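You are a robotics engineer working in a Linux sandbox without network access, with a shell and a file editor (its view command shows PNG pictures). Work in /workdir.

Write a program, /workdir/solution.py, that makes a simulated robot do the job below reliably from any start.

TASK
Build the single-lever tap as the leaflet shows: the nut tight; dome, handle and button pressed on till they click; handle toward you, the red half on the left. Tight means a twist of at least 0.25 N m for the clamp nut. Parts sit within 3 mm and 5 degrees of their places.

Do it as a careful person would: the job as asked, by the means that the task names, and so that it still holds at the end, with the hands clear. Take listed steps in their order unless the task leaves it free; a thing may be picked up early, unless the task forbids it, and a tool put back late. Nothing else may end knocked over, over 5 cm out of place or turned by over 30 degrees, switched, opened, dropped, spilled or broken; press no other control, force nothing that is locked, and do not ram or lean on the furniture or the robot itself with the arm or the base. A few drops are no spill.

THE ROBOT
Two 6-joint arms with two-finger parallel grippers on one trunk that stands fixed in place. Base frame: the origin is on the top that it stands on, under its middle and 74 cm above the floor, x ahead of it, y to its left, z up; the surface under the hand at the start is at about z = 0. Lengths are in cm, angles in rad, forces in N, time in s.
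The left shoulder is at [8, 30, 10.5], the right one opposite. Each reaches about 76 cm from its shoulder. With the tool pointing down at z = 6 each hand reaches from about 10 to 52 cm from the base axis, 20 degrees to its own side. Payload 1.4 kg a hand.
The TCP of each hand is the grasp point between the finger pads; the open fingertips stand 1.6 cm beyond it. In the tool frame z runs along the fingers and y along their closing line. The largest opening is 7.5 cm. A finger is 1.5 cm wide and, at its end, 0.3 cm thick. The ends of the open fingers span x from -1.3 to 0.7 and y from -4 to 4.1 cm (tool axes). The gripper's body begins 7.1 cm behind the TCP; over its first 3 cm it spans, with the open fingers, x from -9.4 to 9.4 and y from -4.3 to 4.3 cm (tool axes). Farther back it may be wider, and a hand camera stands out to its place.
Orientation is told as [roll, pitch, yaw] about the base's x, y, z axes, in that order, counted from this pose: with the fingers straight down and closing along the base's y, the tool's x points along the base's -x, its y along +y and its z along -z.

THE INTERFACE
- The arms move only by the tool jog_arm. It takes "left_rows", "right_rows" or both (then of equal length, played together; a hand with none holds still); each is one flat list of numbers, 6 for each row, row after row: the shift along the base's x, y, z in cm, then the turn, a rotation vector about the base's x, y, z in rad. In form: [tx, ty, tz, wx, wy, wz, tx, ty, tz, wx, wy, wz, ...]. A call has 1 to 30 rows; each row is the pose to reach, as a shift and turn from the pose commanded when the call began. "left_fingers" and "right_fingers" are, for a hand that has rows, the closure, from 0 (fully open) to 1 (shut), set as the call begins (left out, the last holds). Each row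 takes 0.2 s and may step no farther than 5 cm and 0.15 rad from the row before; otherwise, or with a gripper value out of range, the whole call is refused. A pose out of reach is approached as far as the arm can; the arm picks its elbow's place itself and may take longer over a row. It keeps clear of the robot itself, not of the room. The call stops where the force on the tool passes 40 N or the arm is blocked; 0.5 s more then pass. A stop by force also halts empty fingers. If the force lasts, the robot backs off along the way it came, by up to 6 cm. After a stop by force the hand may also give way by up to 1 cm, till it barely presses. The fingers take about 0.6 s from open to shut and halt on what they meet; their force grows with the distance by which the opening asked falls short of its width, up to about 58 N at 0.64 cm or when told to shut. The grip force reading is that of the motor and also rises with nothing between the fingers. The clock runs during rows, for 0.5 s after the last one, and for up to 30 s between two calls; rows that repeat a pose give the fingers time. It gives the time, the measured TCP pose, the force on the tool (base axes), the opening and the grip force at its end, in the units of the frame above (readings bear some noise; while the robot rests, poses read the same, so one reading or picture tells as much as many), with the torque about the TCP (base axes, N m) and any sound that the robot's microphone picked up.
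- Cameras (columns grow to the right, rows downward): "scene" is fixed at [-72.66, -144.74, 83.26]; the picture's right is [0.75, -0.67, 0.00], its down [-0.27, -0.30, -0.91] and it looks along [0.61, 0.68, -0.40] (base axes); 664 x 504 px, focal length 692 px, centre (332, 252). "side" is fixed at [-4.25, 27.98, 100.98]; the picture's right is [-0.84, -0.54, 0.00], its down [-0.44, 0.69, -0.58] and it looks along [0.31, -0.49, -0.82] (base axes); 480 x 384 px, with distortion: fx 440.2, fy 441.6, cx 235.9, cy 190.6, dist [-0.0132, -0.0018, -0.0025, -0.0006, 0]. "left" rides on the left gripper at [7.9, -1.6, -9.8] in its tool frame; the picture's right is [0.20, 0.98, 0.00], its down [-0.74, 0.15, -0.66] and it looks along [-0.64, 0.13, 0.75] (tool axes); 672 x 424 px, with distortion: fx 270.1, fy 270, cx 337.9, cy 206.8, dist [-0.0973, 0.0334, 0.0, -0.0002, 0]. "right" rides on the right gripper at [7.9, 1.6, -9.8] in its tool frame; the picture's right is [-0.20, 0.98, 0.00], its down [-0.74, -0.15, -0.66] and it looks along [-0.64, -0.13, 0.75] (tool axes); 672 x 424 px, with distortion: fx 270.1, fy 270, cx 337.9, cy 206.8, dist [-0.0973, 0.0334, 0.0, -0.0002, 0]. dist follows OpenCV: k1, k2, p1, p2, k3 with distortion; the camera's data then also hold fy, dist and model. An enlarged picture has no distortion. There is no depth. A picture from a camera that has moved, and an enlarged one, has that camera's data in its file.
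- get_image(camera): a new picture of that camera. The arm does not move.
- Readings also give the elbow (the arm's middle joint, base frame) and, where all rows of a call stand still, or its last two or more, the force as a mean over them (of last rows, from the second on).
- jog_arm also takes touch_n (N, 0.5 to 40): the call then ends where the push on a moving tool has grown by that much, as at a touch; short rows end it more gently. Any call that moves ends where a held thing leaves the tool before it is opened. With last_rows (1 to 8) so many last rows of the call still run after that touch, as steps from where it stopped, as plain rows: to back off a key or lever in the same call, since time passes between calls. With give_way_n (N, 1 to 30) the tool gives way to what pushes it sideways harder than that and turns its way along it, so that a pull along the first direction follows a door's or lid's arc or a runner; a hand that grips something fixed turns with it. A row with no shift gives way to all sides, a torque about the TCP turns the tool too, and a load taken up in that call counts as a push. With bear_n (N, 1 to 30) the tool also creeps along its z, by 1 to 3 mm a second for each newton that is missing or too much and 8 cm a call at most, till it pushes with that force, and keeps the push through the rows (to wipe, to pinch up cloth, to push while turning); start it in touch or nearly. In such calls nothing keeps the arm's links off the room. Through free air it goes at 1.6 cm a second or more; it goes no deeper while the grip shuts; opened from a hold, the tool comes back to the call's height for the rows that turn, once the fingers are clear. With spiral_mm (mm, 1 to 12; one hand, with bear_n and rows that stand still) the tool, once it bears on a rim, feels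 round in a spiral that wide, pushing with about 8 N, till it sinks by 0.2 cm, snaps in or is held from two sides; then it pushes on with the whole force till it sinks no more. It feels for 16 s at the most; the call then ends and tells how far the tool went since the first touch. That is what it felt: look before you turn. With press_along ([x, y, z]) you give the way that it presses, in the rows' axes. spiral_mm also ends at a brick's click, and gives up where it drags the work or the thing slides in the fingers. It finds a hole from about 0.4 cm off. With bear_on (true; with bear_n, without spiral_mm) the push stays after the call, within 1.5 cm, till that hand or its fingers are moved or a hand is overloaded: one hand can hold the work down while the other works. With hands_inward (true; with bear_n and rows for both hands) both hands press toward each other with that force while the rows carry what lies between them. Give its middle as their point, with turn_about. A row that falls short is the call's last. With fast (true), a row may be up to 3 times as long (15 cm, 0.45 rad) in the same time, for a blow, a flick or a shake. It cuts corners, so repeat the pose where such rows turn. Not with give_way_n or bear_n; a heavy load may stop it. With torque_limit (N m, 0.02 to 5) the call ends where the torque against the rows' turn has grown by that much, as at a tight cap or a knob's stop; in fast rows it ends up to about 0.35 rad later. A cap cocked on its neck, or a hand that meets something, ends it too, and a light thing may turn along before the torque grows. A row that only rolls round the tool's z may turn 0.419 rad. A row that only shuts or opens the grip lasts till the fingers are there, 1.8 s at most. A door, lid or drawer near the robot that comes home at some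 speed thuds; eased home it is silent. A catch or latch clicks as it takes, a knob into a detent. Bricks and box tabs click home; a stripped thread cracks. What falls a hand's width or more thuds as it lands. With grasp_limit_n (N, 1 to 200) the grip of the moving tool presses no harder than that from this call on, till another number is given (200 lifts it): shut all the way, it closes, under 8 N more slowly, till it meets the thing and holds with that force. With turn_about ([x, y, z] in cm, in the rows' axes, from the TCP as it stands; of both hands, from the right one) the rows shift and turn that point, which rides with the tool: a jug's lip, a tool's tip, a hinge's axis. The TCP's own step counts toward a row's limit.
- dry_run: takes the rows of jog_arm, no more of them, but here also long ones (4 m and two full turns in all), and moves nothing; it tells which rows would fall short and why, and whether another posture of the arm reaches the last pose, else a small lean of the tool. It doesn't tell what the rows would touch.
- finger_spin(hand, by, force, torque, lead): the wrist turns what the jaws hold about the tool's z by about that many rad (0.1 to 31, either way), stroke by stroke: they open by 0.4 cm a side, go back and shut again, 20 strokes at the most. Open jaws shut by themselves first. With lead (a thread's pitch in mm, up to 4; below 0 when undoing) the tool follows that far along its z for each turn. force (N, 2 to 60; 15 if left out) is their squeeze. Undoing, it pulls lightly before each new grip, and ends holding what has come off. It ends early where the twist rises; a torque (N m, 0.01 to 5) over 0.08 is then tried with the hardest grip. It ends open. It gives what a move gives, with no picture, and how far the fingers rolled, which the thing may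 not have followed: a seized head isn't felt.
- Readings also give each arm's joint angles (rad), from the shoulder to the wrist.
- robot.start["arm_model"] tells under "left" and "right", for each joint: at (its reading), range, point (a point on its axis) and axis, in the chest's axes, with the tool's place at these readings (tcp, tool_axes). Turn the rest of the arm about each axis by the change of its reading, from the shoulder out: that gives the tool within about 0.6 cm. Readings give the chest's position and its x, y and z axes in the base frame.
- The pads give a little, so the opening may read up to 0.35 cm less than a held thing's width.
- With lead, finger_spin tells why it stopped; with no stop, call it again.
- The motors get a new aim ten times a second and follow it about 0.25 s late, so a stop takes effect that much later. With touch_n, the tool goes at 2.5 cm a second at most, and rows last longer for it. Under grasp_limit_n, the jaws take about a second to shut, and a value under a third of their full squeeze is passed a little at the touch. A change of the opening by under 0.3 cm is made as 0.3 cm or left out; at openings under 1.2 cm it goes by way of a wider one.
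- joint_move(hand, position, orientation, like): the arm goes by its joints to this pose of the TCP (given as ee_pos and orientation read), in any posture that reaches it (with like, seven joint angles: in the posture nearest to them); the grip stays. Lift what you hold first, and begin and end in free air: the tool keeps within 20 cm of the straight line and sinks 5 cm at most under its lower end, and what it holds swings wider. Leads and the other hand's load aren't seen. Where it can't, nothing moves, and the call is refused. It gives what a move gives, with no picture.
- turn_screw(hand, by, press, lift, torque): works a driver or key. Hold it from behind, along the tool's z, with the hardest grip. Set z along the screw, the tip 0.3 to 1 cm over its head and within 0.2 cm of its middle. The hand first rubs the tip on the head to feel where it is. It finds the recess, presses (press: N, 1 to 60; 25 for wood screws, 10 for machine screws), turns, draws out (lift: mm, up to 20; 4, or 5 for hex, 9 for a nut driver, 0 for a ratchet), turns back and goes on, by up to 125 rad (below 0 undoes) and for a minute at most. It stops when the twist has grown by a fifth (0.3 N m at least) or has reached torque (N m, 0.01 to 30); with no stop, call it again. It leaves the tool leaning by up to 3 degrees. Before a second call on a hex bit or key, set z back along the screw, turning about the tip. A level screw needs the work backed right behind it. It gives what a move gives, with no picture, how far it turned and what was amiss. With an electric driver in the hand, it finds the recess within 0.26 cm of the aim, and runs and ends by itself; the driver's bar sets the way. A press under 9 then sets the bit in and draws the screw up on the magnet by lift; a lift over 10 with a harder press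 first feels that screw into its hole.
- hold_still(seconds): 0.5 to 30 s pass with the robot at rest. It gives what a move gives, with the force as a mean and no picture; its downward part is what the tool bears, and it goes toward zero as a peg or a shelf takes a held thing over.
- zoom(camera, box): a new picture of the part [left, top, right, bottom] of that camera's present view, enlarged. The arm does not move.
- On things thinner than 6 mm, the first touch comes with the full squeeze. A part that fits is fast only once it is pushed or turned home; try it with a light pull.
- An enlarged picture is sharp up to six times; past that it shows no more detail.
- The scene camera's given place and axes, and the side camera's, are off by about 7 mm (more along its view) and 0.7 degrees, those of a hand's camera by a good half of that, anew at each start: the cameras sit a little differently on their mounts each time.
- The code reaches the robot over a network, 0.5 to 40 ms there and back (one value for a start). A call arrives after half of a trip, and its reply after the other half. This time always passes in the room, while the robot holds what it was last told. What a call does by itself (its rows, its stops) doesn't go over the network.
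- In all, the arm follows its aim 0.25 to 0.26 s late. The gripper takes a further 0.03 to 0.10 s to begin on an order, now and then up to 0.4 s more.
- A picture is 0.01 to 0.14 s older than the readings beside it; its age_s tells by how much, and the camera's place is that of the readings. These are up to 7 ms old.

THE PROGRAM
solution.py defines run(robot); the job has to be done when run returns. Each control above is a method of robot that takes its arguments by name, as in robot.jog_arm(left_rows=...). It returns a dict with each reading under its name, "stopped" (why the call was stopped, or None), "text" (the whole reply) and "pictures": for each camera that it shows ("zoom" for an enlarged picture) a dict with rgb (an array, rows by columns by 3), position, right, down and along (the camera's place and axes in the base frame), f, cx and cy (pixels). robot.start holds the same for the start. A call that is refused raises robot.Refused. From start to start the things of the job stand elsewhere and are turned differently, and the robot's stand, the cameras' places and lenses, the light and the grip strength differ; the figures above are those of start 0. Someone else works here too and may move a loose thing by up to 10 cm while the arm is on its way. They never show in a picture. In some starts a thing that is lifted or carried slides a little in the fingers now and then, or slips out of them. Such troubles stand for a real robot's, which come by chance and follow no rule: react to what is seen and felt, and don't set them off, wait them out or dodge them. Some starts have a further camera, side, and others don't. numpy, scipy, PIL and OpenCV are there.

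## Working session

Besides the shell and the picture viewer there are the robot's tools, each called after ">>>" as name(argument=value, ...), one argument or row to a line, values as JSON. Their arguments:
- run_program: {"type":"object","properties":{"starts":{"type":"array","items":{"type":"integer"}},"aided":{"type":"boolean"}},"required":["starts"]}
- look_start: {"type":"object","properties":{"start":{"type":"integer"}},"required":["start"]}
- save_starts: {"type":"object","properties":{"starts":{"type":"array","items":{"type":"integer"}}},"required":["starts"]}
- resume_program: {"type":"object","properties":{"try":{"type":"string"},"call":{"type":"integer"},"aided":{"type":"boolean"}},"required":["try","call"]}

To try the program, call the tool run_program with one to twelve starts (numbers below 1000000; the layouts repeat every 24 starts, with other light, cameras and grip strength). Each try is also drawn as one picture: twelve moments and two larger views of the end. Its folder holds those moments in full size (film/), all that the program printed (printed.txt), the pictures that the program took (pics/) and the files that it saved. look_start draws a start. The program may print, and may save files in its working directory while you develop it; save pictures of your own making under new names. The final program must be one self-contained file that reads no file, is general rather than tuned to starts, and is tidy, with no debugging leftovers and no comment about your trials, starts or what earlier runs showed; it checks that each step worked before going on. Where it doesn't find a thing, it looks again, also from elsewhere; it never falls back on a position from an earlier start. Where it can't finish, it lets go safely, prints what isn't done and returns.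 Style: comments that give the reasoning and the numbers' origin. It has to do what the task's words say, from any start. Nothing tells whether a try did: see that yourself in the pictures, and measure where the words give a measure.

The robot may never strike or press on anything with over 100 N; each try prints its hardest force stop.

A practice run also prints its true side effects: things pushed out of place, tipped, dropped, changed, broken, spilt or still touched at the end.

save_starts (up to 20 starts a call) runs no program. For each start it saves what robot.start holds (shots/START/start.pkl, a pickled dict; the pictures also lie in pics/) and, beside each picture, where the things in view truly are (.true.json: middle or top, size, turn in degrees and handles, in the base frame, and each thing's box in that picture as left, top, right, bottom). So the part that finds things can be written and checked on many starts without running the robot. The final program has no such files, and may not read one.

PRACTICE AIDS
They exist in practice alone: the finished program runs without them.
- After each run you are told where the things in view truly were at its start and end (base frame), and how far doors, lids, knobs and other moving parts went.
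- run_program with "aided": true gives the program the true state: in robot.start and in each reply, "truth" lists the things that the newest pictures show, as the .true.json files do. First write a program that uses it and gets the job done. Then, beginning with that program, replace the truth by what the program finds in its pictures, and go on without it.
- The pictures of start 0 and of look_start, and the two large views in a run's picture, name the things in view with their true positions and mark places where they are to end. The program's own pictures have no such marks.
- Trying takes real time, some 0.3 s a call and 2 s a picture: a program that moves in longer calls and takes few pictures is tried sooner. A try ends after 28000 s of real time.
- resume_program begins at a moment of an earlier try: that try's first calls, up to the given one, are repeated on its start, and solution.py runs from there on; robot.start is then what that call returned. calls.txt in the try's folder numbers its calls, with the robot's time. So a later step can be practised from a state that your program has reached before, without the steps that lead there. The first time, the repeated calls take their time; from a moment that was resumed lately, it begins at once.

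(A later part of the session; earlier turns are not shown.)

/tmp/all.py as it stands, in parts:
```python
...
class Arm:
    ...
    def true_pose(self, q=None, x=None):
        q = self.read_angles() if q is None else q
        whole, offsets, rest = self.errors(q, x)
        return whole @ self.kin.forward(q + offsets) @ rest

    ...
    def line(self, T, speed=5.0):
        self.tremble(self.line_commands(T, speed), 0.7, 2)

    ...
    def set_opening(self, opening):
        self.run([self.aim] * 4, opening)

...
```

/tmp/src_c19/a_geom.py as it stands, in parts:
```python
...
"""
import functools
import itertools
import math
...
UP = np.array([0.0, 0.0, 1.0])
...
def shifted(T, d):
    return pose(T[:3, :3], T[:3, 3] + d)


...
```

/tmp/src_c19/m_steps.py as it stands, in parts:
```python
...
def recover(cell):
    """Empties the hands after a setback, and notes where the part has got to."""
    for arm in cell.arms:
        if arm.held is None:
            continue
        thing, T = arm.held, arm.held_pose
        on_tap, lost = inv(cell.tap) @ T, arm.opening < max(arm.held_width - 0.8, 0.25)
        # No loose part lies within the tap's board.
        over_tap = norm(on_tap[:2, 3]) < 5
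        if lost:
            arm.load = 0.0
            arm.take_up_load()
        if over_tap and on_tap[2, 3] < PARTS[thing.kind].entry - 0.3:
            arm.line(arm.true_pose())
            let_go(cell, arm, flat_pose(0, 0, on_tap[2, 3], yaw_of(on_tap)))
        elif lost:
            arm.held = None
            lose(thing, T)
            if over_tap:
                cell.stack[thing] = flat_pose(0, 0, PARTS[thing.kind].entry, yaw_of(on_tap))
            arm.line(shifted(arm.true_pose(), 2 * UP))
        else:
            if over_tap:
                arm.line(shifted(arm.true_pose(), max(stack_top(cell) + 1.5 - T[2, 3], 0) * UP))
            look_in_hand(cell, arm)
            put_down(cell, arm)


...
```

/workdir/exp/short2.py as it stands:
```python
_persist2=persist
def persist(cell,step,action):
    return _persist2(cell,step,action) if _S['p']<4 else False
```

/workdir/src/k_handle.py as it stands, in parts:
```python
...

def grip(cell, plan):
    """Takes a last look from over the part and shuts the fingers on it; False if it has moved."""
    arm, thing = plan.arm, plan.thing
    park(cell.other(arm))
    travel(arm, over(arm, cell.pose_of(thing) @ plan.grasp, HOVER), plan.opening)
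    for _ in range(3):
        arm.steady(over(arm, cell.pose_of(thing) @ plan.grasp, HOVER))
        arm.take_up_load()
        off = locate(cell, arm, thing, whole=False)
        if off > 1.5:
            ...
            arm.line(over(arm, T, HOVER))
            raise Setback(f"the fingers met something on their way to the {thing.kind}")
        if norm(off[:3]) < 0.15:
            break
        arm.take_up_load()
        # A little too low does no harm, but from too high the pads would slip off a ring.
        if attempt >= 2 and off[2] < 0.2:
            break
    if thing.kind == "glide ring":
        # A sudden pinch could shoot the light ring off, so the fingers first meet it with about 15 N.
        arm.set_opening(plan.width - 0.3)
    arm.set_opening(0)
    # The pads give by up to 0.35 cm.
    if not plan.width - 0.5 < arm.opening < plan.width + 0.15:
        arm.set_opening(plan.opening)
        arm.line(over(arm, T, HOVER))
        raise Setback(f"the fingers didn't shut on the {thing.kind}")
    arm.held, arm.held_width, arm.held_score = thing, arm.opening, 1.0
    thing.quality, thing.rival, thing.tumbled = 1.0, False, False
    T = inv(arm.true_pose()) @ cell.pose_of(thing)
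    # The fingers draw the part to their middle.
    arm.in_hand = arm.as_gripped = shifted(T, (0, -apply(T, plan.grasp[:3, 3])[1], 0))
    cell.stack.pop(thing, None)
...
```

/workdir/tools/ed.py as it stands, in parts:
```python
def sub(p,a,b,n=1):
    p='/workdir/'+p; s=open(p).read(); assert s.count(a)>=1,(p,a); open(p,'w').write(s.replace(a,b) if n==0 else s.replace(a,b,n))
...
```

>>> run_program(
  starts=[6000,6001,6002,6003,6004,6005,6006,6007,6008,6009,6010,6011],
)

```text
start 6000: the program ran to its end; ended at 1103 s after 564 calls; force stops 0; side effects: none; picture: runs/051_start6000/film.png
truly, at the start (base frame, cm): base ring middle [28.4, -24.1, 0.6], turned -95.0 degrees; glide ring middle [18.0, 5.1, 1.8], turned -12.0 degrees; tap spout middle [48.3, 15.0, 2.0], turned 94.0 degrees; glide ring middle [16.1, -3.7, 1.8], turned -12.0 degrees; tap cartridge middle [57.5, -49.3, 3.0], turned 61.0 degrees; clamp nut middle [22.6, -35.9, 1.3], turned -31.0 degrees; dome cover middle [25.8, -64.2, 1.8], turned 6.0 degrees; tap handle middle [27.0, -46.1, 1.7], turned 131.0 degrees; red and blue button middle [41.3, -34.2, 0.5], turned -99.0 degrees; single-lever tap leaflet middle [60.0, -20.2, 13.3], turned -88.0 degrees; peg board middle [41.2, 4.9, 2.9], turned -96.0 degrees; ribbed board middle [17.0, 0.7, 0.8], turned -102.0 degrees
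truly, at the end (base frame, cm): base ring middle [37.0, -25.5, 2.3], turned -83.0 degrees; glide ring middle [37.0, -25.5, 8.4], turned -30.0 degrees; tap spout middle [29.4, -25.4, 7.7], turned -91.0 degrees; glide ring middle [37.1, -25.5, 3.1], turned -142.0 degrees; tap cartridge middle [36.8, -25.5, 11.0], turned -91.0 degrees; clamp nut middle [37.0, -25.5, 10.5], turned 170.0 degrees; dome cover middle [37.0, -25.5, 10.4], turned 75.0 degrees; tap handle middle [33.8, -25.5, 14.4], turned -90.0 degrees; red and blue button middle [36.9, -25.5, 15.2], turned -91.0 degrees
glide ring: stopped in row 4 (right hand): the held thing left the tool; the commanded pose is now the measured one
nut: the nut isn't where it was
The tap is built.

start 6001: the program ran to its end; ended at 933 s after 524 calls; force stops 0; side effects: none; picture: runs/051_start6001/film.png
truly, at the start (base frame, cm): base ring middle [22.2, 22.4, 0.6], turned -46.0 degrees; glide ring middle [24.4, 47.5, 1.8], turned -25.0 degrees; tap spout middle [48.9, 24.3, 2.6], turned 6.0 degrees; glide ring middle [20.6, 39.4, 1.8], turned -25.0 degrees; tap cartridge middle [47.5, -21.3, 3.0], turned 175.0 degrees; clamp nut middle [49.7, -0.3, 1.3], turned 81.0 degrees; dome cover middle [16.2, -2.0, 1.8], turned 102.0 degrees; tap handle middle [39.4, -5.4, 1.7], turned -14.0 degrees; red and blue button middle [44.6, 16.9, 0.5], turned 9.0 degrees; peg board middle [47.7, 47.8, 2.9], turned -102.0 degrees; ribbed board middle [22.5, 43.5, 0.8], turned -115.0 degrees; single-lever tap leaflet middle [65.8, 13.1, 13.3], turned -90.0 degrees
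truly, at the end (base frame, cm): base ring middle [37.0, 14.5, 2.3], turned -15.0 degrees; glide ring middle [37.0, 14.5, 3.1], turned -56.0 degrees; tap spout middle [29.4, 14.5, 7.7], turned -90.0 degrees; glide ring middle [37.0, 14.5, 8.4], turned -22.0 degrees; tap cartridge middle [36.8, 14.5, 11.0], turned -90.0 degrees; clamp nut middle [37.0, 14.5, 10.5], turned 72.0 degrees; dome cover middle [37.0, 14.5, 10.4], turned 149.0 degrees; tap handle middle [33.8, 14.5, 14.4], turned -90.0 degrees; red and blue button middle [36.9, 14.5, 15.2], turned -90.0 degrees; ribbed board middle [22.5, 43.5, 0.8], turned -115.0 degrees; peg board middle [47.7, 47.8, 2.9], turned -102.0 degrees
glide ring: the glide ring doesn't slide on
The tap is built.

start 6002: the program ran to its end; ended at 920 s after 516 calls; force stops 0; side effects: none; picture: runs/051_start6002/film.png
truly, at the start (base frame, cm): base ring middle [25.0, 32.8, 0.6], turned -165.0 degrees; glide ring middle [50.7, 51.9, 1.8], turned -25.0 degrees; tap spout middle [64.7, 36.3, 5.8], turned 145.0 degrees; glide ring middle [46.8, 43.8, 1.8], turned -25.0 degrees; tap cartridge middle [30.0, -9.3, 3.0], turned 42.0 degrees; clamp nut middle [38.3, 8.0, 1.3], turned -78.0 degrees; dome cover middle [21.2, 16.6, 1.8], turned 29.0 degrees; tap handle middle [50.3, 21.9, 1.7], turned -174.0 degrees; red and blue button middle [24.0, -0.9, 0.5], turned -22.0 degrees; ribbed board middle [48.7, 47.8, 0.8], turned -115.0 degrees; peg board middle [64.1, 35.4, 2.9], turned -125.0 degrees; single-lever tap leaflet middle [56.2, 0.8, 13.3], turned -137.0 degrees
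truly, at the end (base frame, cm): base ring middle [36.5, 19.4, 2.3], turned -164.0 degrees; glide ring middle [36.4, 19.5, 8.4], turned -44.0 degrees; tap spout middle [31.0, 24.8, 7.7], turned -135.0 degrees; glide ring middle [36.4, 19.4, 3.1], turned -45.0 degrees; tap cartridge middle [36.3, 19.5, 11.0], turned -135.0 degrees; clamp nut middle [36.4, 19.4, 10.5], turned -81.0 degrees; dome cover middle [36.4, 19.4, 10.4], turned 16.0 degrees; tap handle middle [34.2, 21.6, 14.4], turned -136.0 degrees; red and blue button middle [36.4, 19.4, 15.2], turned -135.0 degrees; ribbed board middle [48.7, 47.8, 0.8], turned -115.0 degrees; single-lever tap leaflet middle [56.2, 0.8, 13.3], turned -137.0 degrees
cartridge: the cartridge isn't where it was
The tap is built.

start 6003: the program ran to its end; ended at 929 s after 511 calls; force stops 0; side effects: none; picture: runs/051_start6003/film.png
truly, at the start (base frame, cm): base ring middle [34.1, 34.5, 0.6], turned 62.0 degrees; glide ring middle [57.6, 48.4, 1.8], turned -39.0 degrees; tap spout middle [64.4, 37.4, 5.8], turned 142.0 degrees; glide ring middle [52.0, 41.4, 1.8], turned -39.0 degrees; tap cartridge middle [43.8, 15.3, 3.0], turned 77.0 degrees; clamp nut middle [16.3, -5.4, 1.3], turned 47.0 degrees; dome cover middle [26.8, 27.0, 1.8], turned 170.0 degrees; tap handle middle [24.8, 6.1, 1.7], turned -155.0 degrees; red and blue button middle [16.7, 11.0, 0.5], turned -135.0 degrees; ribbed board middle [54.8, 44.9, 0.8], turned -129.0 degrees; peg board middle [63.7, 36.5, 2.9], turned -128.0 degrees; single-lever tap leaflet middle [52.3, -1.5, 13.3], turned -132.0 degrees
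truly, at the end (base frame, cm): base ring middle [36.4, 19.4, 2.3], turned 45.0 degrees; glide ring middle [36.4, 19.5, 8.3], turned -53.0 degrees; tap spout middle [31.1, 24.9, 7.7], turned -136.0 degrees; glide ring middle [36.5, 19.4, 3.1], turned -35.0 degrees; tap cartridge middle [36.2, 19.6, 11.0], turned -135.0 degrees; clamp nut middle [36.4, 19.4, 10.5], turned 73.0 degrees; dome cover middle [36.4, 19.4, 10.4], turned 121.0 degrees; tap handle middle [34.2, 21.7, 14.4], turned -136.0 degrees; red and blue button middle [36.3, 19.5, 15.2], turned -135.0 degrees; single-lever tap leaflet middle [52.3, -1.5, 13.3], turned -132.0 degrees
The tap is built.

start 6004: the program ran to its end; ended at 872 s after 490 calls; force stops 0; side effects: none; picture: runs/051_start6004/film.png
truly, at the start (base frame, cm): base ring middle [41.0, 35.4, 0.6], turned -45.0 degrees; glide ring middle [46.5, 56.2, 1.8], turned -31.0 degrees; tap spout middle [40.4, 33.7, 2.3], turned 143.0 degrees; glide ring middle [41.8, 48.4, 1.8], turned -31.0 degrees; tap cartridge middle [49.2, 19.5, 3.0], turned 69.0 degrees; clamp nut middle [19.5, 12.8, 1.3], turned -163.0 degrees; dome cover middle [26.1, -1.1, 1.8], turned 112.0 degrees; tap handle middle [42.1, 10.0, 1.7], turned -43.0 degrees; red and blue button middle [32.2, 10.1, 0.5], turned -65.0 degrees; peg board middle [62.6, 35.7, 2.9], turned -135.0 degrees; ribbed board middle [44.1, 52.3, 0.8], turned -121.0 degrees; single-lever tap leaflet middle [50.9, -5.2, 13.3], turned -136.0 degrees
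truly, at the end (base frame, cm): base ring middle [36.4, 19.5, 2.3], turned -75.0 degrees; glide ring middle [36.5, 19.4, 3.1], turned -30.0 degrees; tap spout middle [31.0, 24.8, 7.7], turned -135.0 degrees; glide ring middle [36.4, 19.4, 8.4], turned -14.0 degrees; tap cartridge middle [36.2, 19.6, 11.0], turned -136.0 degrees; clamp nut middle [36.4, 19.4, 10.5], turned -123.0 degrees; dome cover middle [36.4, 19.4, 10.4], turned 159.0 degrees; tap handle middle [34.1, 21.7, 14.4], turned -135.0 degrees; red and blue button middle [36.3, 19.5, 15.2], turned -134.0 degrees; single-lever tap leaflet middle [50.9, -5.2, 13.3], turned -136.0 degrees; ribbed board middle [44.1, 52.3, 0.8], turned -121.0 degrees
glide ring: stopped in row 4 (left hand): the held thing left the tool; the commanded pose is now the measured one
The tap is built.

start 6005: the program ran to its end; ended at 961 s after 524 calls; force stops 0; side effects: none; picture: runs/051_start6005/film.png
truly, at the start (base frame, cm): base ring middle [25.4, -7.8, 0.6], turned -132.0 degrees; glide ring middle [18.1, 22.8, 1.8], turned -8.0 degrees; tap spout middle [55.9, 37.5, 2.0], turned 167.0 degrees; glide ring middle [16.8, 13.9, 1.8], turned -8.0 degrees; tap cartridge middle [37.3, -36.0, 3.0], turned 142.0 degrees; clamp nut middle [32.6, -22.1, 1.3], turned -57.0 degrees; dome cover middle [44.7, -20.9, 1.8], turned -33.0 degrees; tap handle middle [48.5, 5.2, 1.7], turned -58.0 degrees; red and blue button middle [31.3, -15.9, 0.5], turned -98.0 degrees; peg board middle [50.2, 25.4, 2.9], turned -90.0 degrees; ribbed board middle [17.5, 18.4, 0.8], turned -98.0 degrees; single-lever tap leaflet middle [66.4, -7.6, 13.3], turned -91.0 degrees
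truly, at the end (base frame, cm): base ring middle [37.0, -5.5, 2.3], turned -105.0 degrees; glide ring middle [36.9, -5.5, 8.4], turned -120.0 degrees; tap spout middle [29.4, -5.5, 7.7], turned -90.0 degrees; glide ring middle [37.1, -5.5, 3.1], turned -38.0 degrees; tap cartridge middle [36.8, -5.6, 11.0], turned -91.0 degrees; clamp nut middle [37.0, -5.5, 10.5], turned -45.0 degrees; dome cover middle [37.0, -5.5, 10.4], turned -6.0 degrees; tap handle middle [33.8, -5.5, 14.4], turned -90.0 degrees; red and blue button middle [36.9, -5.6, 15.2], turned -90.0 degrees; ribbed board middle [17.5, 18.4, 0.8], turned -98.0 degrees
base ring: stopped in row 10 (right hand): the held thing left the tool; the commanded pose is now the measured one
The tap is built.

start 6006: the program ran to its end; ended at 831 s after 471 calls; force stops 0; side effects: none; picture: runs/051_start6006/film.png
truly, at the start (base frame, cm): base ring middle [26.6, 37.3, 0.6], turned 148.0 degrees; glide ring middle [33.1, 58.0, 1.8], turned -6.0 degrees; tap spout middle [21.1, 57.1, 2.6], turned -178.0 degrees; glide ring middle [32.1, 49.0, 1.8], turned -6.0 degrees; tap cartridge middle [14.4, 1.3, 3.0], turned 159.0 degrees; clamp nut middle [25.7, 19.0, 1.3], turned -61.0 degrees; dome cover middle [30.1, -10.7, 1.8], turned -155.0 degrees; tap handle middle [47.5, 21.8, 1.7], turned -73.0 degrees; red and blue button middle [41.6, -7.2, 0.5], turned 12.0 degrees; peg board middle [44.0, 54.5, 2.9], turned -90.0 degrees; ribbed board middle [32.6, 53.5, 0.8], turned -96.0 degrees; single-lever tap leaflet middle [66.2, 12.8, 13.3], turned -91.0 degrees
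truly, at the end (base frame, cm): base ring middle [37.0, 24.5, 2.3], turned 119.0 degrees; glide ring middle [37.0, 24.5, 3.1], turned -46.0 degrees; tap spout middle [29.4, 24.5, 7.7], turned -90.0 degrees; glide ring middle [37.0, 24.5, 8.3], turned -29.0 degrees; tap cartridge middle [36.8, 24.5, 11.0], turned -90.0 degrees; clamp nut middle [37.0, 24.5, 10.5], turned -19.0 degrees; dome cover middle [37.0, 24.5, 10.4], turned -116.0 degrees; tap handle middle [33.8, 24.6, 14.4], turned -91.0 degrees; red and blue button middle [36.9, 24.5, 15.2], turned -87.0 degrees; ribbed board middle [32.6, 53.5, 0.8], turned -96.0 degrees; peg board middle [44.0, 54.5, 2.9], turned -90.0 degrees
cartridge: stopped in row 6 (left hand): the held thing left the tool; the commanded pose is now the measured one
The tap is built.

start 6007: the program ran to its end; ended at 914 s after 501 calls; force stops 0; side effects: none; picture: runs/051_start6007/film.png
truly, at the start (base frame, cm): base ring middle [2.3, -15.7, 0.6], turned -159.0 degrees; glide ring middle [11.8, -3.2, 1.8], turned 53.0 degrees; tap spout middle [23.8, -27.0, 2.6], turned -112.0 degrees; glide ring middle [19.1, -8.6, 1.8], turned 53.0 degrees; tap cartridge middle [50.5, -28.1, 3.0], turned -65.0 degrees; clamp nut middle [39.9, -43.7, 1.3], turned -60.0 degrees; dome cover middle [66.8, -51.8, 1.8], turned -165.0 degrees; tap handle middle [46.2, -58.3, 1.7], turned -59.0 degrees; red and blue button middle [42.0, -32.4, 0.5], turned 75.0 degrees; single-lever tap leaflet middle [55.9, -10.9, 13.3], turned -39.0 degrees; peg board middle [20.8, 6.0, 2.9], turned -45.0 degrees; ribbed board middle [15.5, -5.9, 0.8], turned -37.0 degrees
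truly, at the end (base frame, cm): base ring middle [37.1, -20.2, 2.3], turned 165.0 degrees; glide ring middle [37.2, -20.1, 8.4], turned -65.0 degrees; tap spout middle [31.7, -25.5, 7.7], turned -45.0 degrees; glide ring middle [37.1, -20.1, 3.1], turned 7.0 degrees; tap cartridge middle [36.9, -20.3, 11.0], turned -45.0 degrees; clamp nut middle [37.1, -20.2, 10.5], turned -50.0 degrees; dome cover middle [37.1, -20.2, 10.4], turned -139.0 degrees; tap handle middle [34.9, -22.4, 14.4], turned -45.0 degrees; red and blue button middle [37.0, -20.2, 15.2], turned -47.0 degrees; peg board middle [20.8, 6.0, 2.9], turned -45.0 degrees; ribbed board middle [15.5, -5.9, 0.8], turned -37.0 degrees
dome: stopped in row 5 (right hand): the arm was blocked; the commanded pose is now the measured one
button: the button isn't where it was
The tap is built.

start 6008: the program ran to its end; ended at 908 s after 501 calls; force stops 0; side effects: none; picture: runs/051_start6008/film.png
truly, at the start (base frame, cm): base ring middle [52.1, 20.3, 0.6], turned 135.0 degrees; glide ring middle [38.5, 51.0, 1.8], turned -16.0 degrees; tap spout middle [65.6, 30.3, 2.6], turned -61.0 degrees; glide ring middle [36.0, 42.4, 1.8], turned -16.0 degrees; tap cartridge middle [25.8, 5.4, 3.0], turned 69.0 degrees; clamp nut middle [43.3, 14.4, 1.3], turned 148.0 degrees; dome cover middle [15.8, 13.6, 1.8], turned 6.0 degrees; tap handle middle [38.5, 30.3, 1.7], turned -41.0 degrees; red and blue button middle [18.1, -7.2, 0.5], turned -168.0 degrees; ribbed board middle [37.3, 46.7, 0.8], turned -106.0 degrees; peg board middle [65.7, 34.7, 2.9], turned -128.0 degrees; single-lever tap leaflet middle [54.0, -1.5, 13.3], turned -136.0 degrees
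truly, at the end (base frame, cm): base ring middle [36.4, 19.5, 2.3], turned 150.0 degrees; glide ring middle [36.4, 19.5, 8.3], turned -13.0 degrees; tap spout middle [31.0, 24.8, 7.7], turned -134.0 degrees; glide ring middle [36.4, 19.4, 3.1], turned -45.0 degrees; tap cartridge middle [36.2, 19.6, 11.0], turned -136.0 degrees; clamp nut middle [36.4, 19.4, 10.5], turned 174.0 degrees; dome cover middle [36.4, 19.4, 10.4], turned 93.0 degrees; tap handle middle [34.2, 21.7, 14.4], turned -135.0 degrees; red and blue button middle [36.3, 19.5, 15.2], turned -135.0 degrees; ribbed board middle [37.3, 46.7, 0.8], turned -106.0 degrees; single-lever tap leaflet middle [54.0, -1.5, 13.3], turned -136.0 degrees
glide ring: stopped in row 4 (left hand): the held thing left the tool; the commanded pose is now the measured one
The tap is built.

start 6009: the program ran to its end; ended at 944 s after 533 calls; force stops 0; side effects: none; picture: runs/051_start6009/film.png
truly, at the start (base frame, cm): base ring middle [46.7, 13.2, 0.6], turned -161.0 degrees; glide ring middle [41.0, 53.4, 1.8], turned -12.0 degrees; tap spout middle [55.7, 31.9, 5.8], turned 152.0 degrees; glide ring middle [39.0, 44.6, 1.8], turned -12.0 degrees; tap cartridge middle [22.3, 28.7, 3.0], turned 20.0 degrees; clamp nut middle [22.6, -4.4, 1.3], turned -67.0 degrees; dome cover middle [35.4, -0.6, 1.8], turned 173.0 degrees; tap handle middle [27.7, 8.6, 1.7], turned 68.0 degrees; red and blue button middle [41.0, 7.1, 0.5], turned -89.0 degrees; ribbed board middle [40.0, 49.0, 0.8], turned -102.0 degrees; single-lever tap leaflet middle [60.5, 1.7, 13.3], turned -135.0 degrees; peg board middle [55.2, 30.9, 2.9], turned -118.0 degrees
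truly, at the end (base frame, cm): base ring middle [36.4, 19.4, 2.3], turned -142.0 degrees; glide ring middle [36.4, 19.5, 8.4], turned -75.0 degrees; tap spout middle [31.1, 24.9, 7.7], turned -136.0 degrees; glide ring middle [36.5, 19.4, 3.1], turned -67.0 degrees; tap cartridge middle [36.3, 19.5, 11.0], turned -136.0 degrees; clamp nut middle [36.4, 19.4, 10.5], turned -35.0 degrees; dome cover middle [36.4, 19.4, 10.4], turned -153.0 degrees; tap handle middle [34.2, 21.7, 14.4], turned -136.0 degrees; red and blue button middle [36.4, 19.4, 15.2], turned -136.0 degrees; ribbed board middle [40.0, 49.0, 0.8], turned -102.0 degrees
base ring: stopped in row 10 (left hand): the held thing left the tool; the commanded pose is now the measured one
base ring: the base ring didn't get onto the tap
The tap is built.

start 6010: the program ran to its end; ended at 1157 s after 654 calls; force stops 0; side effects: tap glide1 is still touched; picture: runs/051_start6010/film.png
truly, at the start (base frame, cm): base ring middle [18.5, 9.9, 0.6], turned 125.0 degrees; glide ring middle [28.7, 19.2, 1.8], turned 1.0 degrees; tap spout middle [48.9, 29.4, 3.2], turned -121.0 degrees; glide ring middle [28.8, 10.2, 1.8], turned 1.0 degrees; tap cartridge middle [23.2, -31.2, 3.0], turned 135.0 degrees; clamp nut middle [53.5, -35.9, 1.3], turned -8.0 degrees; dome cover middle [34.7, -31.1, 1.8], turned 92.0 degrees; tap handle middle [45.1, -14.5, 1.7], turned -17.0 degrees; red and blue button middle [28.2, -14.8, 0.5], turned -109.0 degrees; peg board middle [42.3, 31.6, 2.9], turned -105.0 degrees; ribbed board middle [28.7, 14.7, 0.8], turned -89.0 degrees; single-lever tap leaflet middle [63.3, -4.2, 13.3], turned -85.0 degrees
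truly, at the end (base frame, cm): base ring middle [37.0, -5.5, 2.3], turned 96.0 degrees; glide ring middle [37.0, -5.5, 3.1], turned -31.0 degrees; tap spout middle [29.4, -5.4, 7.7], turned -91.0 degrees; glide ring middle [13.4, 45.2, 19.3], turned 3.0 degrees; tap cartridge middle [23.2, -31.2, 3.0], turned 135.0 degrees; clamp nut middle [53.5, -35.9, 1.3], turned -8.0 degrees; dome cover middle [34.7, -31.1, 1.8], turned 92.0 degrees; tap handle middle [45.1, -14.5, 1.7], turned -17.0 degrees; red and blue button middle [28.2, -14.8, 0.5], turned -109.0 degrees; peg board middle [42.3, 31.6, 2.9], turned -105.0 degrees; ribbed board middle [28.7, 14.6, 0.8], turned -89.0 degrees
glide ring: stopped in row 4 (right hand): the held thing left the tool; the commanded pose is now the measured one
glide ring: the glide ring isn't to be found
glide ring: the glide ring isn't to be found
glide ring: the glide ring isn't to be found
glide ring: the glide ring isn't to be found
glide ring: stopped in row 4 (left hand): the held thing left the tool; the commanded pose is now the measured one
glide ring: the glide ring isn't where it was
glide ring: the glide ring isn't to be found
glide ring: the glide ring isn't to be found
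glide ring: the glide ring isn't to be found
Not done: the glide ring isn't fitted; the cartridge isn't fitted; the nut isn't fitted; the dome isn't fitted; the handle isn't fitted; the button isn't fitted.

start 6011: the program ran to its end; ended at 943 s after 517 calls; force stops 0; side effects: none; picture: runs/051_start6011/film.png
truly, at the start (base frame, cm): base ring middle [33.1, 23.6, 0.6], turned -166.0 degrees; glide ring middle [23.4, 9.3, 1.8], turned -3.0 degrees; tap spout middle [45.3, 9.1, 5.8], turned -180.0 degrees; glide ring middle [22.9, 0.3, 1.8], turned -3.0 degrees; tap cartridge middle [24.1, -11.1, 3.0], turned -106.0 degrees; clamp nut middle [17.3, -20.9, 1.3], turned 121.0 degrees; dome cover middle [35.3, -47.1, 1.8], turned 104.0 degrees; tap handle middle [36.4, -32.2, 1.7], turned -29.0 degrees; red and blue button middle [25.3, -30.8, 0.5], turned -167.0 degrees; single-lever tap leaflet middle [58.7, -26.6, 13.3], turned -96.0 degrees; peg board middle [45.3, 8.0, 2.9], turned -90.0 degrees; ribbed board middle [23.1, 4.8, 0.8], turned -93.0 degrees
truly, at the end (base frame, cm): base ring middle [37.0, -15.5, 2.3], turned 135.0 degrees; glide ring middle [37.0, -15.5, 3.1], turned -1.0 degrees; tap spout middle [29.4, -15.4, 7.7], turned -90.0 degrees; glide ring middle [37.0, -15.5, 8.4], turned -31.0 degrees; tap cartridge middle [36.8, -15.5, 11.0], turned -90.0 degrees; clamp nut middle [37.0, -15.5, 10.5], turned 132.0 degrees; dome cover middle [37.0, -15.5, 10.4], turned 163.0 degrees; tap handle middle [33.8, -15.5, 14.4], turned -90.0 degrees; red and blue button middle [36.9, -15.5, 15.2], turned -90.0 degrees
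glide ring: stopped in row 4 (right hand): the held thing left the tool; the commanded pose is now the measured one
The tap is built.
```

```bash
cd /workdir; ls runs/051_start6010; head -5 runs/051_start6010/calls.txt; grep -v -E "^[0-9]+ [0-9.]+ s (jog_arm|zoom|get_image)$" runs/051_start6010/calls.txt | head; cat runs/051_start6010/printed.txt | head -3; ls runs/051_start6010/film
```

```text
calls.txt
film
film.png
pics
printed.txt
solution.py
1 3.0 s jog_arm
2 6.0 s jog_arm
3 6.1 s get_image
4 6.3 s zoom
5 6.4 s zoom
glide ring: stopped in row 4 (right hand): the held thing left the tool; the commanded pose is now the measured one
glide ring: the glide ring isn't to be found
glide ring: the glide ring isn't to be found
00_0s.png
01_37s.png
02_73s.png
03_128s.png
04_182s.png
05_262s.png
06_371s.png
07_526s.png
08_701s.png
09_873s.png
10_1026s.png
11_1157s.png
```

View /workdir/runs/051_start6010/film.png

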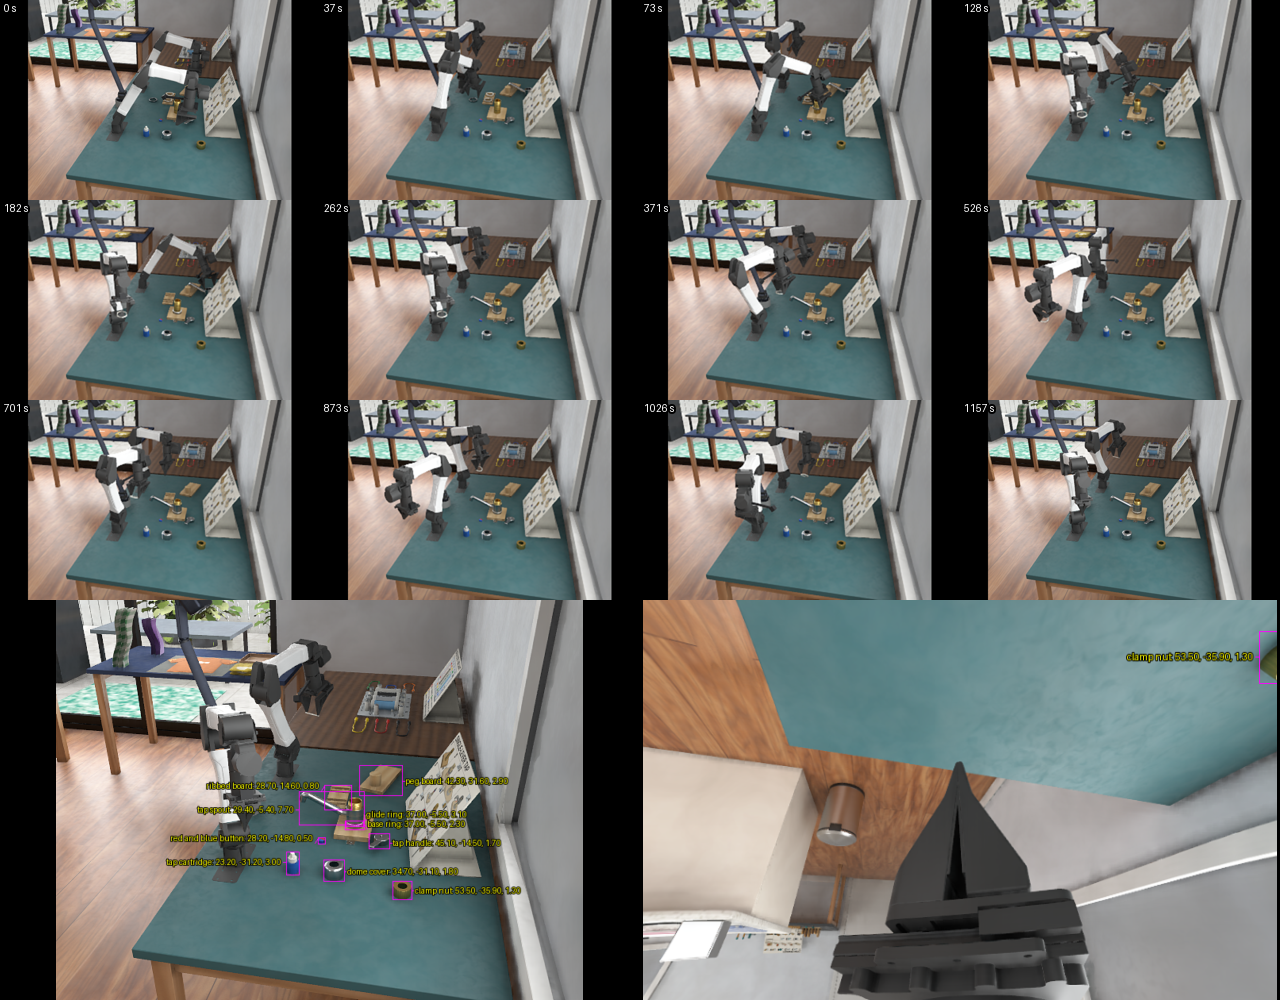

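```bash
cd /workdir; python - <<'E'
import sys
sys.path.insert(0,'tools')
from ed import *
sub('src/k_handle.py','''    if thing.kind == "glide ring":
        # A sudden pinch could shoot the light ring off, so the fingers first meet it with about 15 N.
        arm.set_opening(plan.width - 0.3)
    arm.set_opening(0)
    # The pads give by up to 0.35 cm.
    if not plan.width - 0.5 < arm.opening < plan.width + 0.15:
''','''    if not shut_on(arm, thing.kind, plan.width):
''')
sub('src/k_handle.py','''def grip(cell, plan):
''','''def shut_on(arm, kind, width):
    """Shuts the fingers; tells whether they hold something of that width. The pads give by up to 0.35 cm."""
    # A sudden pinch could shoot the light glide ring off, so the fingers first meet it with 15 N at the most.
    for opening in (width - 0.3, 0) if kind == "glide ring" else (0,):
        # While a grip settles, the robot may report the part as lost; it is the opening that tells.
        with contextlib.suppress(Setback):
            arm.set_opening(opening)
    return width - 0.5 < arm.opening < width + 0.15


def grip(cell, plan):
''')
sub('src/a_geom.py','import functools\n','import contextlib\nimport functools\n')
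sub('src/m_steps.py','''            arm.line(shifted(arm.true_pose(), 2 * UP))
        else:
''','''            arm.line(shifted(arm.true_pose(), 2 * UP))
            # Should it still hang by an edge, it comes down here, where it will be looked for.
            arm.set_opening(arm.held_width)
        else:
''')
E
python tools/build.py exp/dev.py exp/full.py exp/short2.py; cat exp/full.py | cut -c1-220 | sed -n 1,60p
```

```text
def wrap_method(cls,name,after):
    f=getattr(cls,name)
    def g(self,*a,**k):
        r=f(self,*a,**k); after(r,self,*a,**k); return r
    setattr(cls,name,g)
def announced(name,text):
    f=globals()[name]
    def g(*a,**k):
        say(name.upper(),text(*a,**k)); return f(*a,**k)
    globals()[name]=g
TRUE_NAME={v:k for k,v in KINDS.items()}
def truth(kind): show_truth(TRUE_NAME[kind])
def plan_text(p):
    return '%s %s cost %.1f %s lean %.2f open %.1f at %s target %s'%(p.thing.kind,p.arm.name,p.cost,'VIA' if p.target is None else 'final',tilt_of(-p.grasp),p.opening,p.thing.T[:2,3],'' if p.target is None else np.r_[p.t
logged('best_plan',lambda r,*a: say('plan',plan_text(r)))
announced('grip',lambda cell,plan: plan_text(plan))
logged('grip',lambda r,cell,plan: say('gripped',r,plan.arm.opening,plan.arm.reading('grasp_force'),plan.arm.read_angles(),g6(gap(inv(plan.arm.in_hand),plan.grasp)) if r else ''))
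logged('locate',lambda r,cell,arm,thing,whole: (say('located',thing.kind,'off %.2f'%r,cell.pose_of(thing)[:3,3]),truth(thing.kind)))
logged('inspect',lambda r,cell,arm,thing,*a: (say('inspected',thing.kind,r,g6(gap(cell.stack[thing],np.eye(4)))),truth(thing.kind)))
logged('examine',lambda f,cell,arm,kind,*a: 'locate' in (sys._getframe(2).f_code.co_name,sys._getframe(3).f_code.co_name) and keep(f.view,shape_of(kind),f,kind,'LOCATE'))
logged('look_in_hand',lambda r,cell,arm: truth(arm.held.kind))
announced('put_down',lambda cell,arm: arm.held.kind)
logged('choose_place',lambda r,cell,arm: say('place',r[:3,3],'tilt %.2f yaw %.2f'%(tilt_of(r),yaw_of(r)),'tool lean %.2f'%tilt_of(-r@inv(arm.in_hand))))
announced('let_go',lambda cell,arm,on_tap=None: '%s %s'%(arm.held.kind,(arm.true_pose()@arm.in_hand)[:3,3]))
announced('swivel',lambda cell,step,yaw: '%s %.2f'%(step.kind,yaw))
logged('under_spout',lambda r,cell,thing: r and say('UNDER SPOUT',thing.kind))
announced('survey',lambda cell,wanted,tries: [t.kind for t in wanted][:2])
logged('go_to_view',lambda r,cell,arm,thing,*a: say('view',thing.kind,arm.name,arm.true_pose()[:3,3],'lean %.2f'%tilt_of(-arm.true_pose())))
wrap_method(Arm,'steady',lambda r,self,*a: say('  steady',g6(r)))
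def fstate(self):
    return 'z %.2f %s F %s M %s op %.2f'%(self.height,g6(gap(self.arm.held_pose,self.goal(self.height)))[[0,1,3,4,5]],self.arm.reading('ft_force'),self.arm.reading('wrist_torque'),self.arm.opening)
wrap_method(Fitting,'see',lambda r,self,*a,**k: say('  see',fstate(self)))
wrap_method(Fitting,'play',lambda r,self,h,f=0,t=0,**k: say('  play to %.2f F %.0f turn %.2f:'%(np.ravel(h)[-1],np.ravel(f)[-1],np.ravel(t)[-1]),fstate(self)))
for _n in ('approach','slide_on','press','tighten','swivel'):
    def _w(n):
        f=getattr(Fitting,n)
        def g(self,*a):
            say(n.upper(),self.step.kind,*a); f(self,*a); say('done',n,self.step.secured); truth(self.step.kind)
        setattr(Fitting,n,g)
    _w(_n)
_init=Setback.__init__
def _sb(self,*a): _init(self,*a); say('SETBACK',*a)
Setback.__init__=_sb
_persist=persist; _S['p']=0; _S['skip']=0
def persist(cell,step,action):
    _S['p']+=1
    if _S['p']<_S['skip']: return True
    checkpoint('p%d'%_S['p'],dict(cell=cell,p=_S['p']))
    say('CAL',cell.calibration.x[-3:],cell.calibration.x[:6]*100,cell.calibration.x[27:33]*100)
    say('=====',action.__name__,step.kind); r=_persist(cell,step,action); say('RESULT',action.__name__,step.kind,r,'whim',step.whim,'cpu %.0f'%time.process_time()); return r
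_run=run
def run(robot):
    global Cell,wake_up,survey
    st=resumed(robot)
    if st:
        cell=_S['cell']=st['cell']; cell.readings=robot.start; _S['skip']=st['p']; real=survey
        cell.disturbed=True
        for s in cell.steps: s.__dict__.setdefault('whim',0.0)
        for t in cell.things:
            t.__dict__.setdefault('tumbled',False)
```

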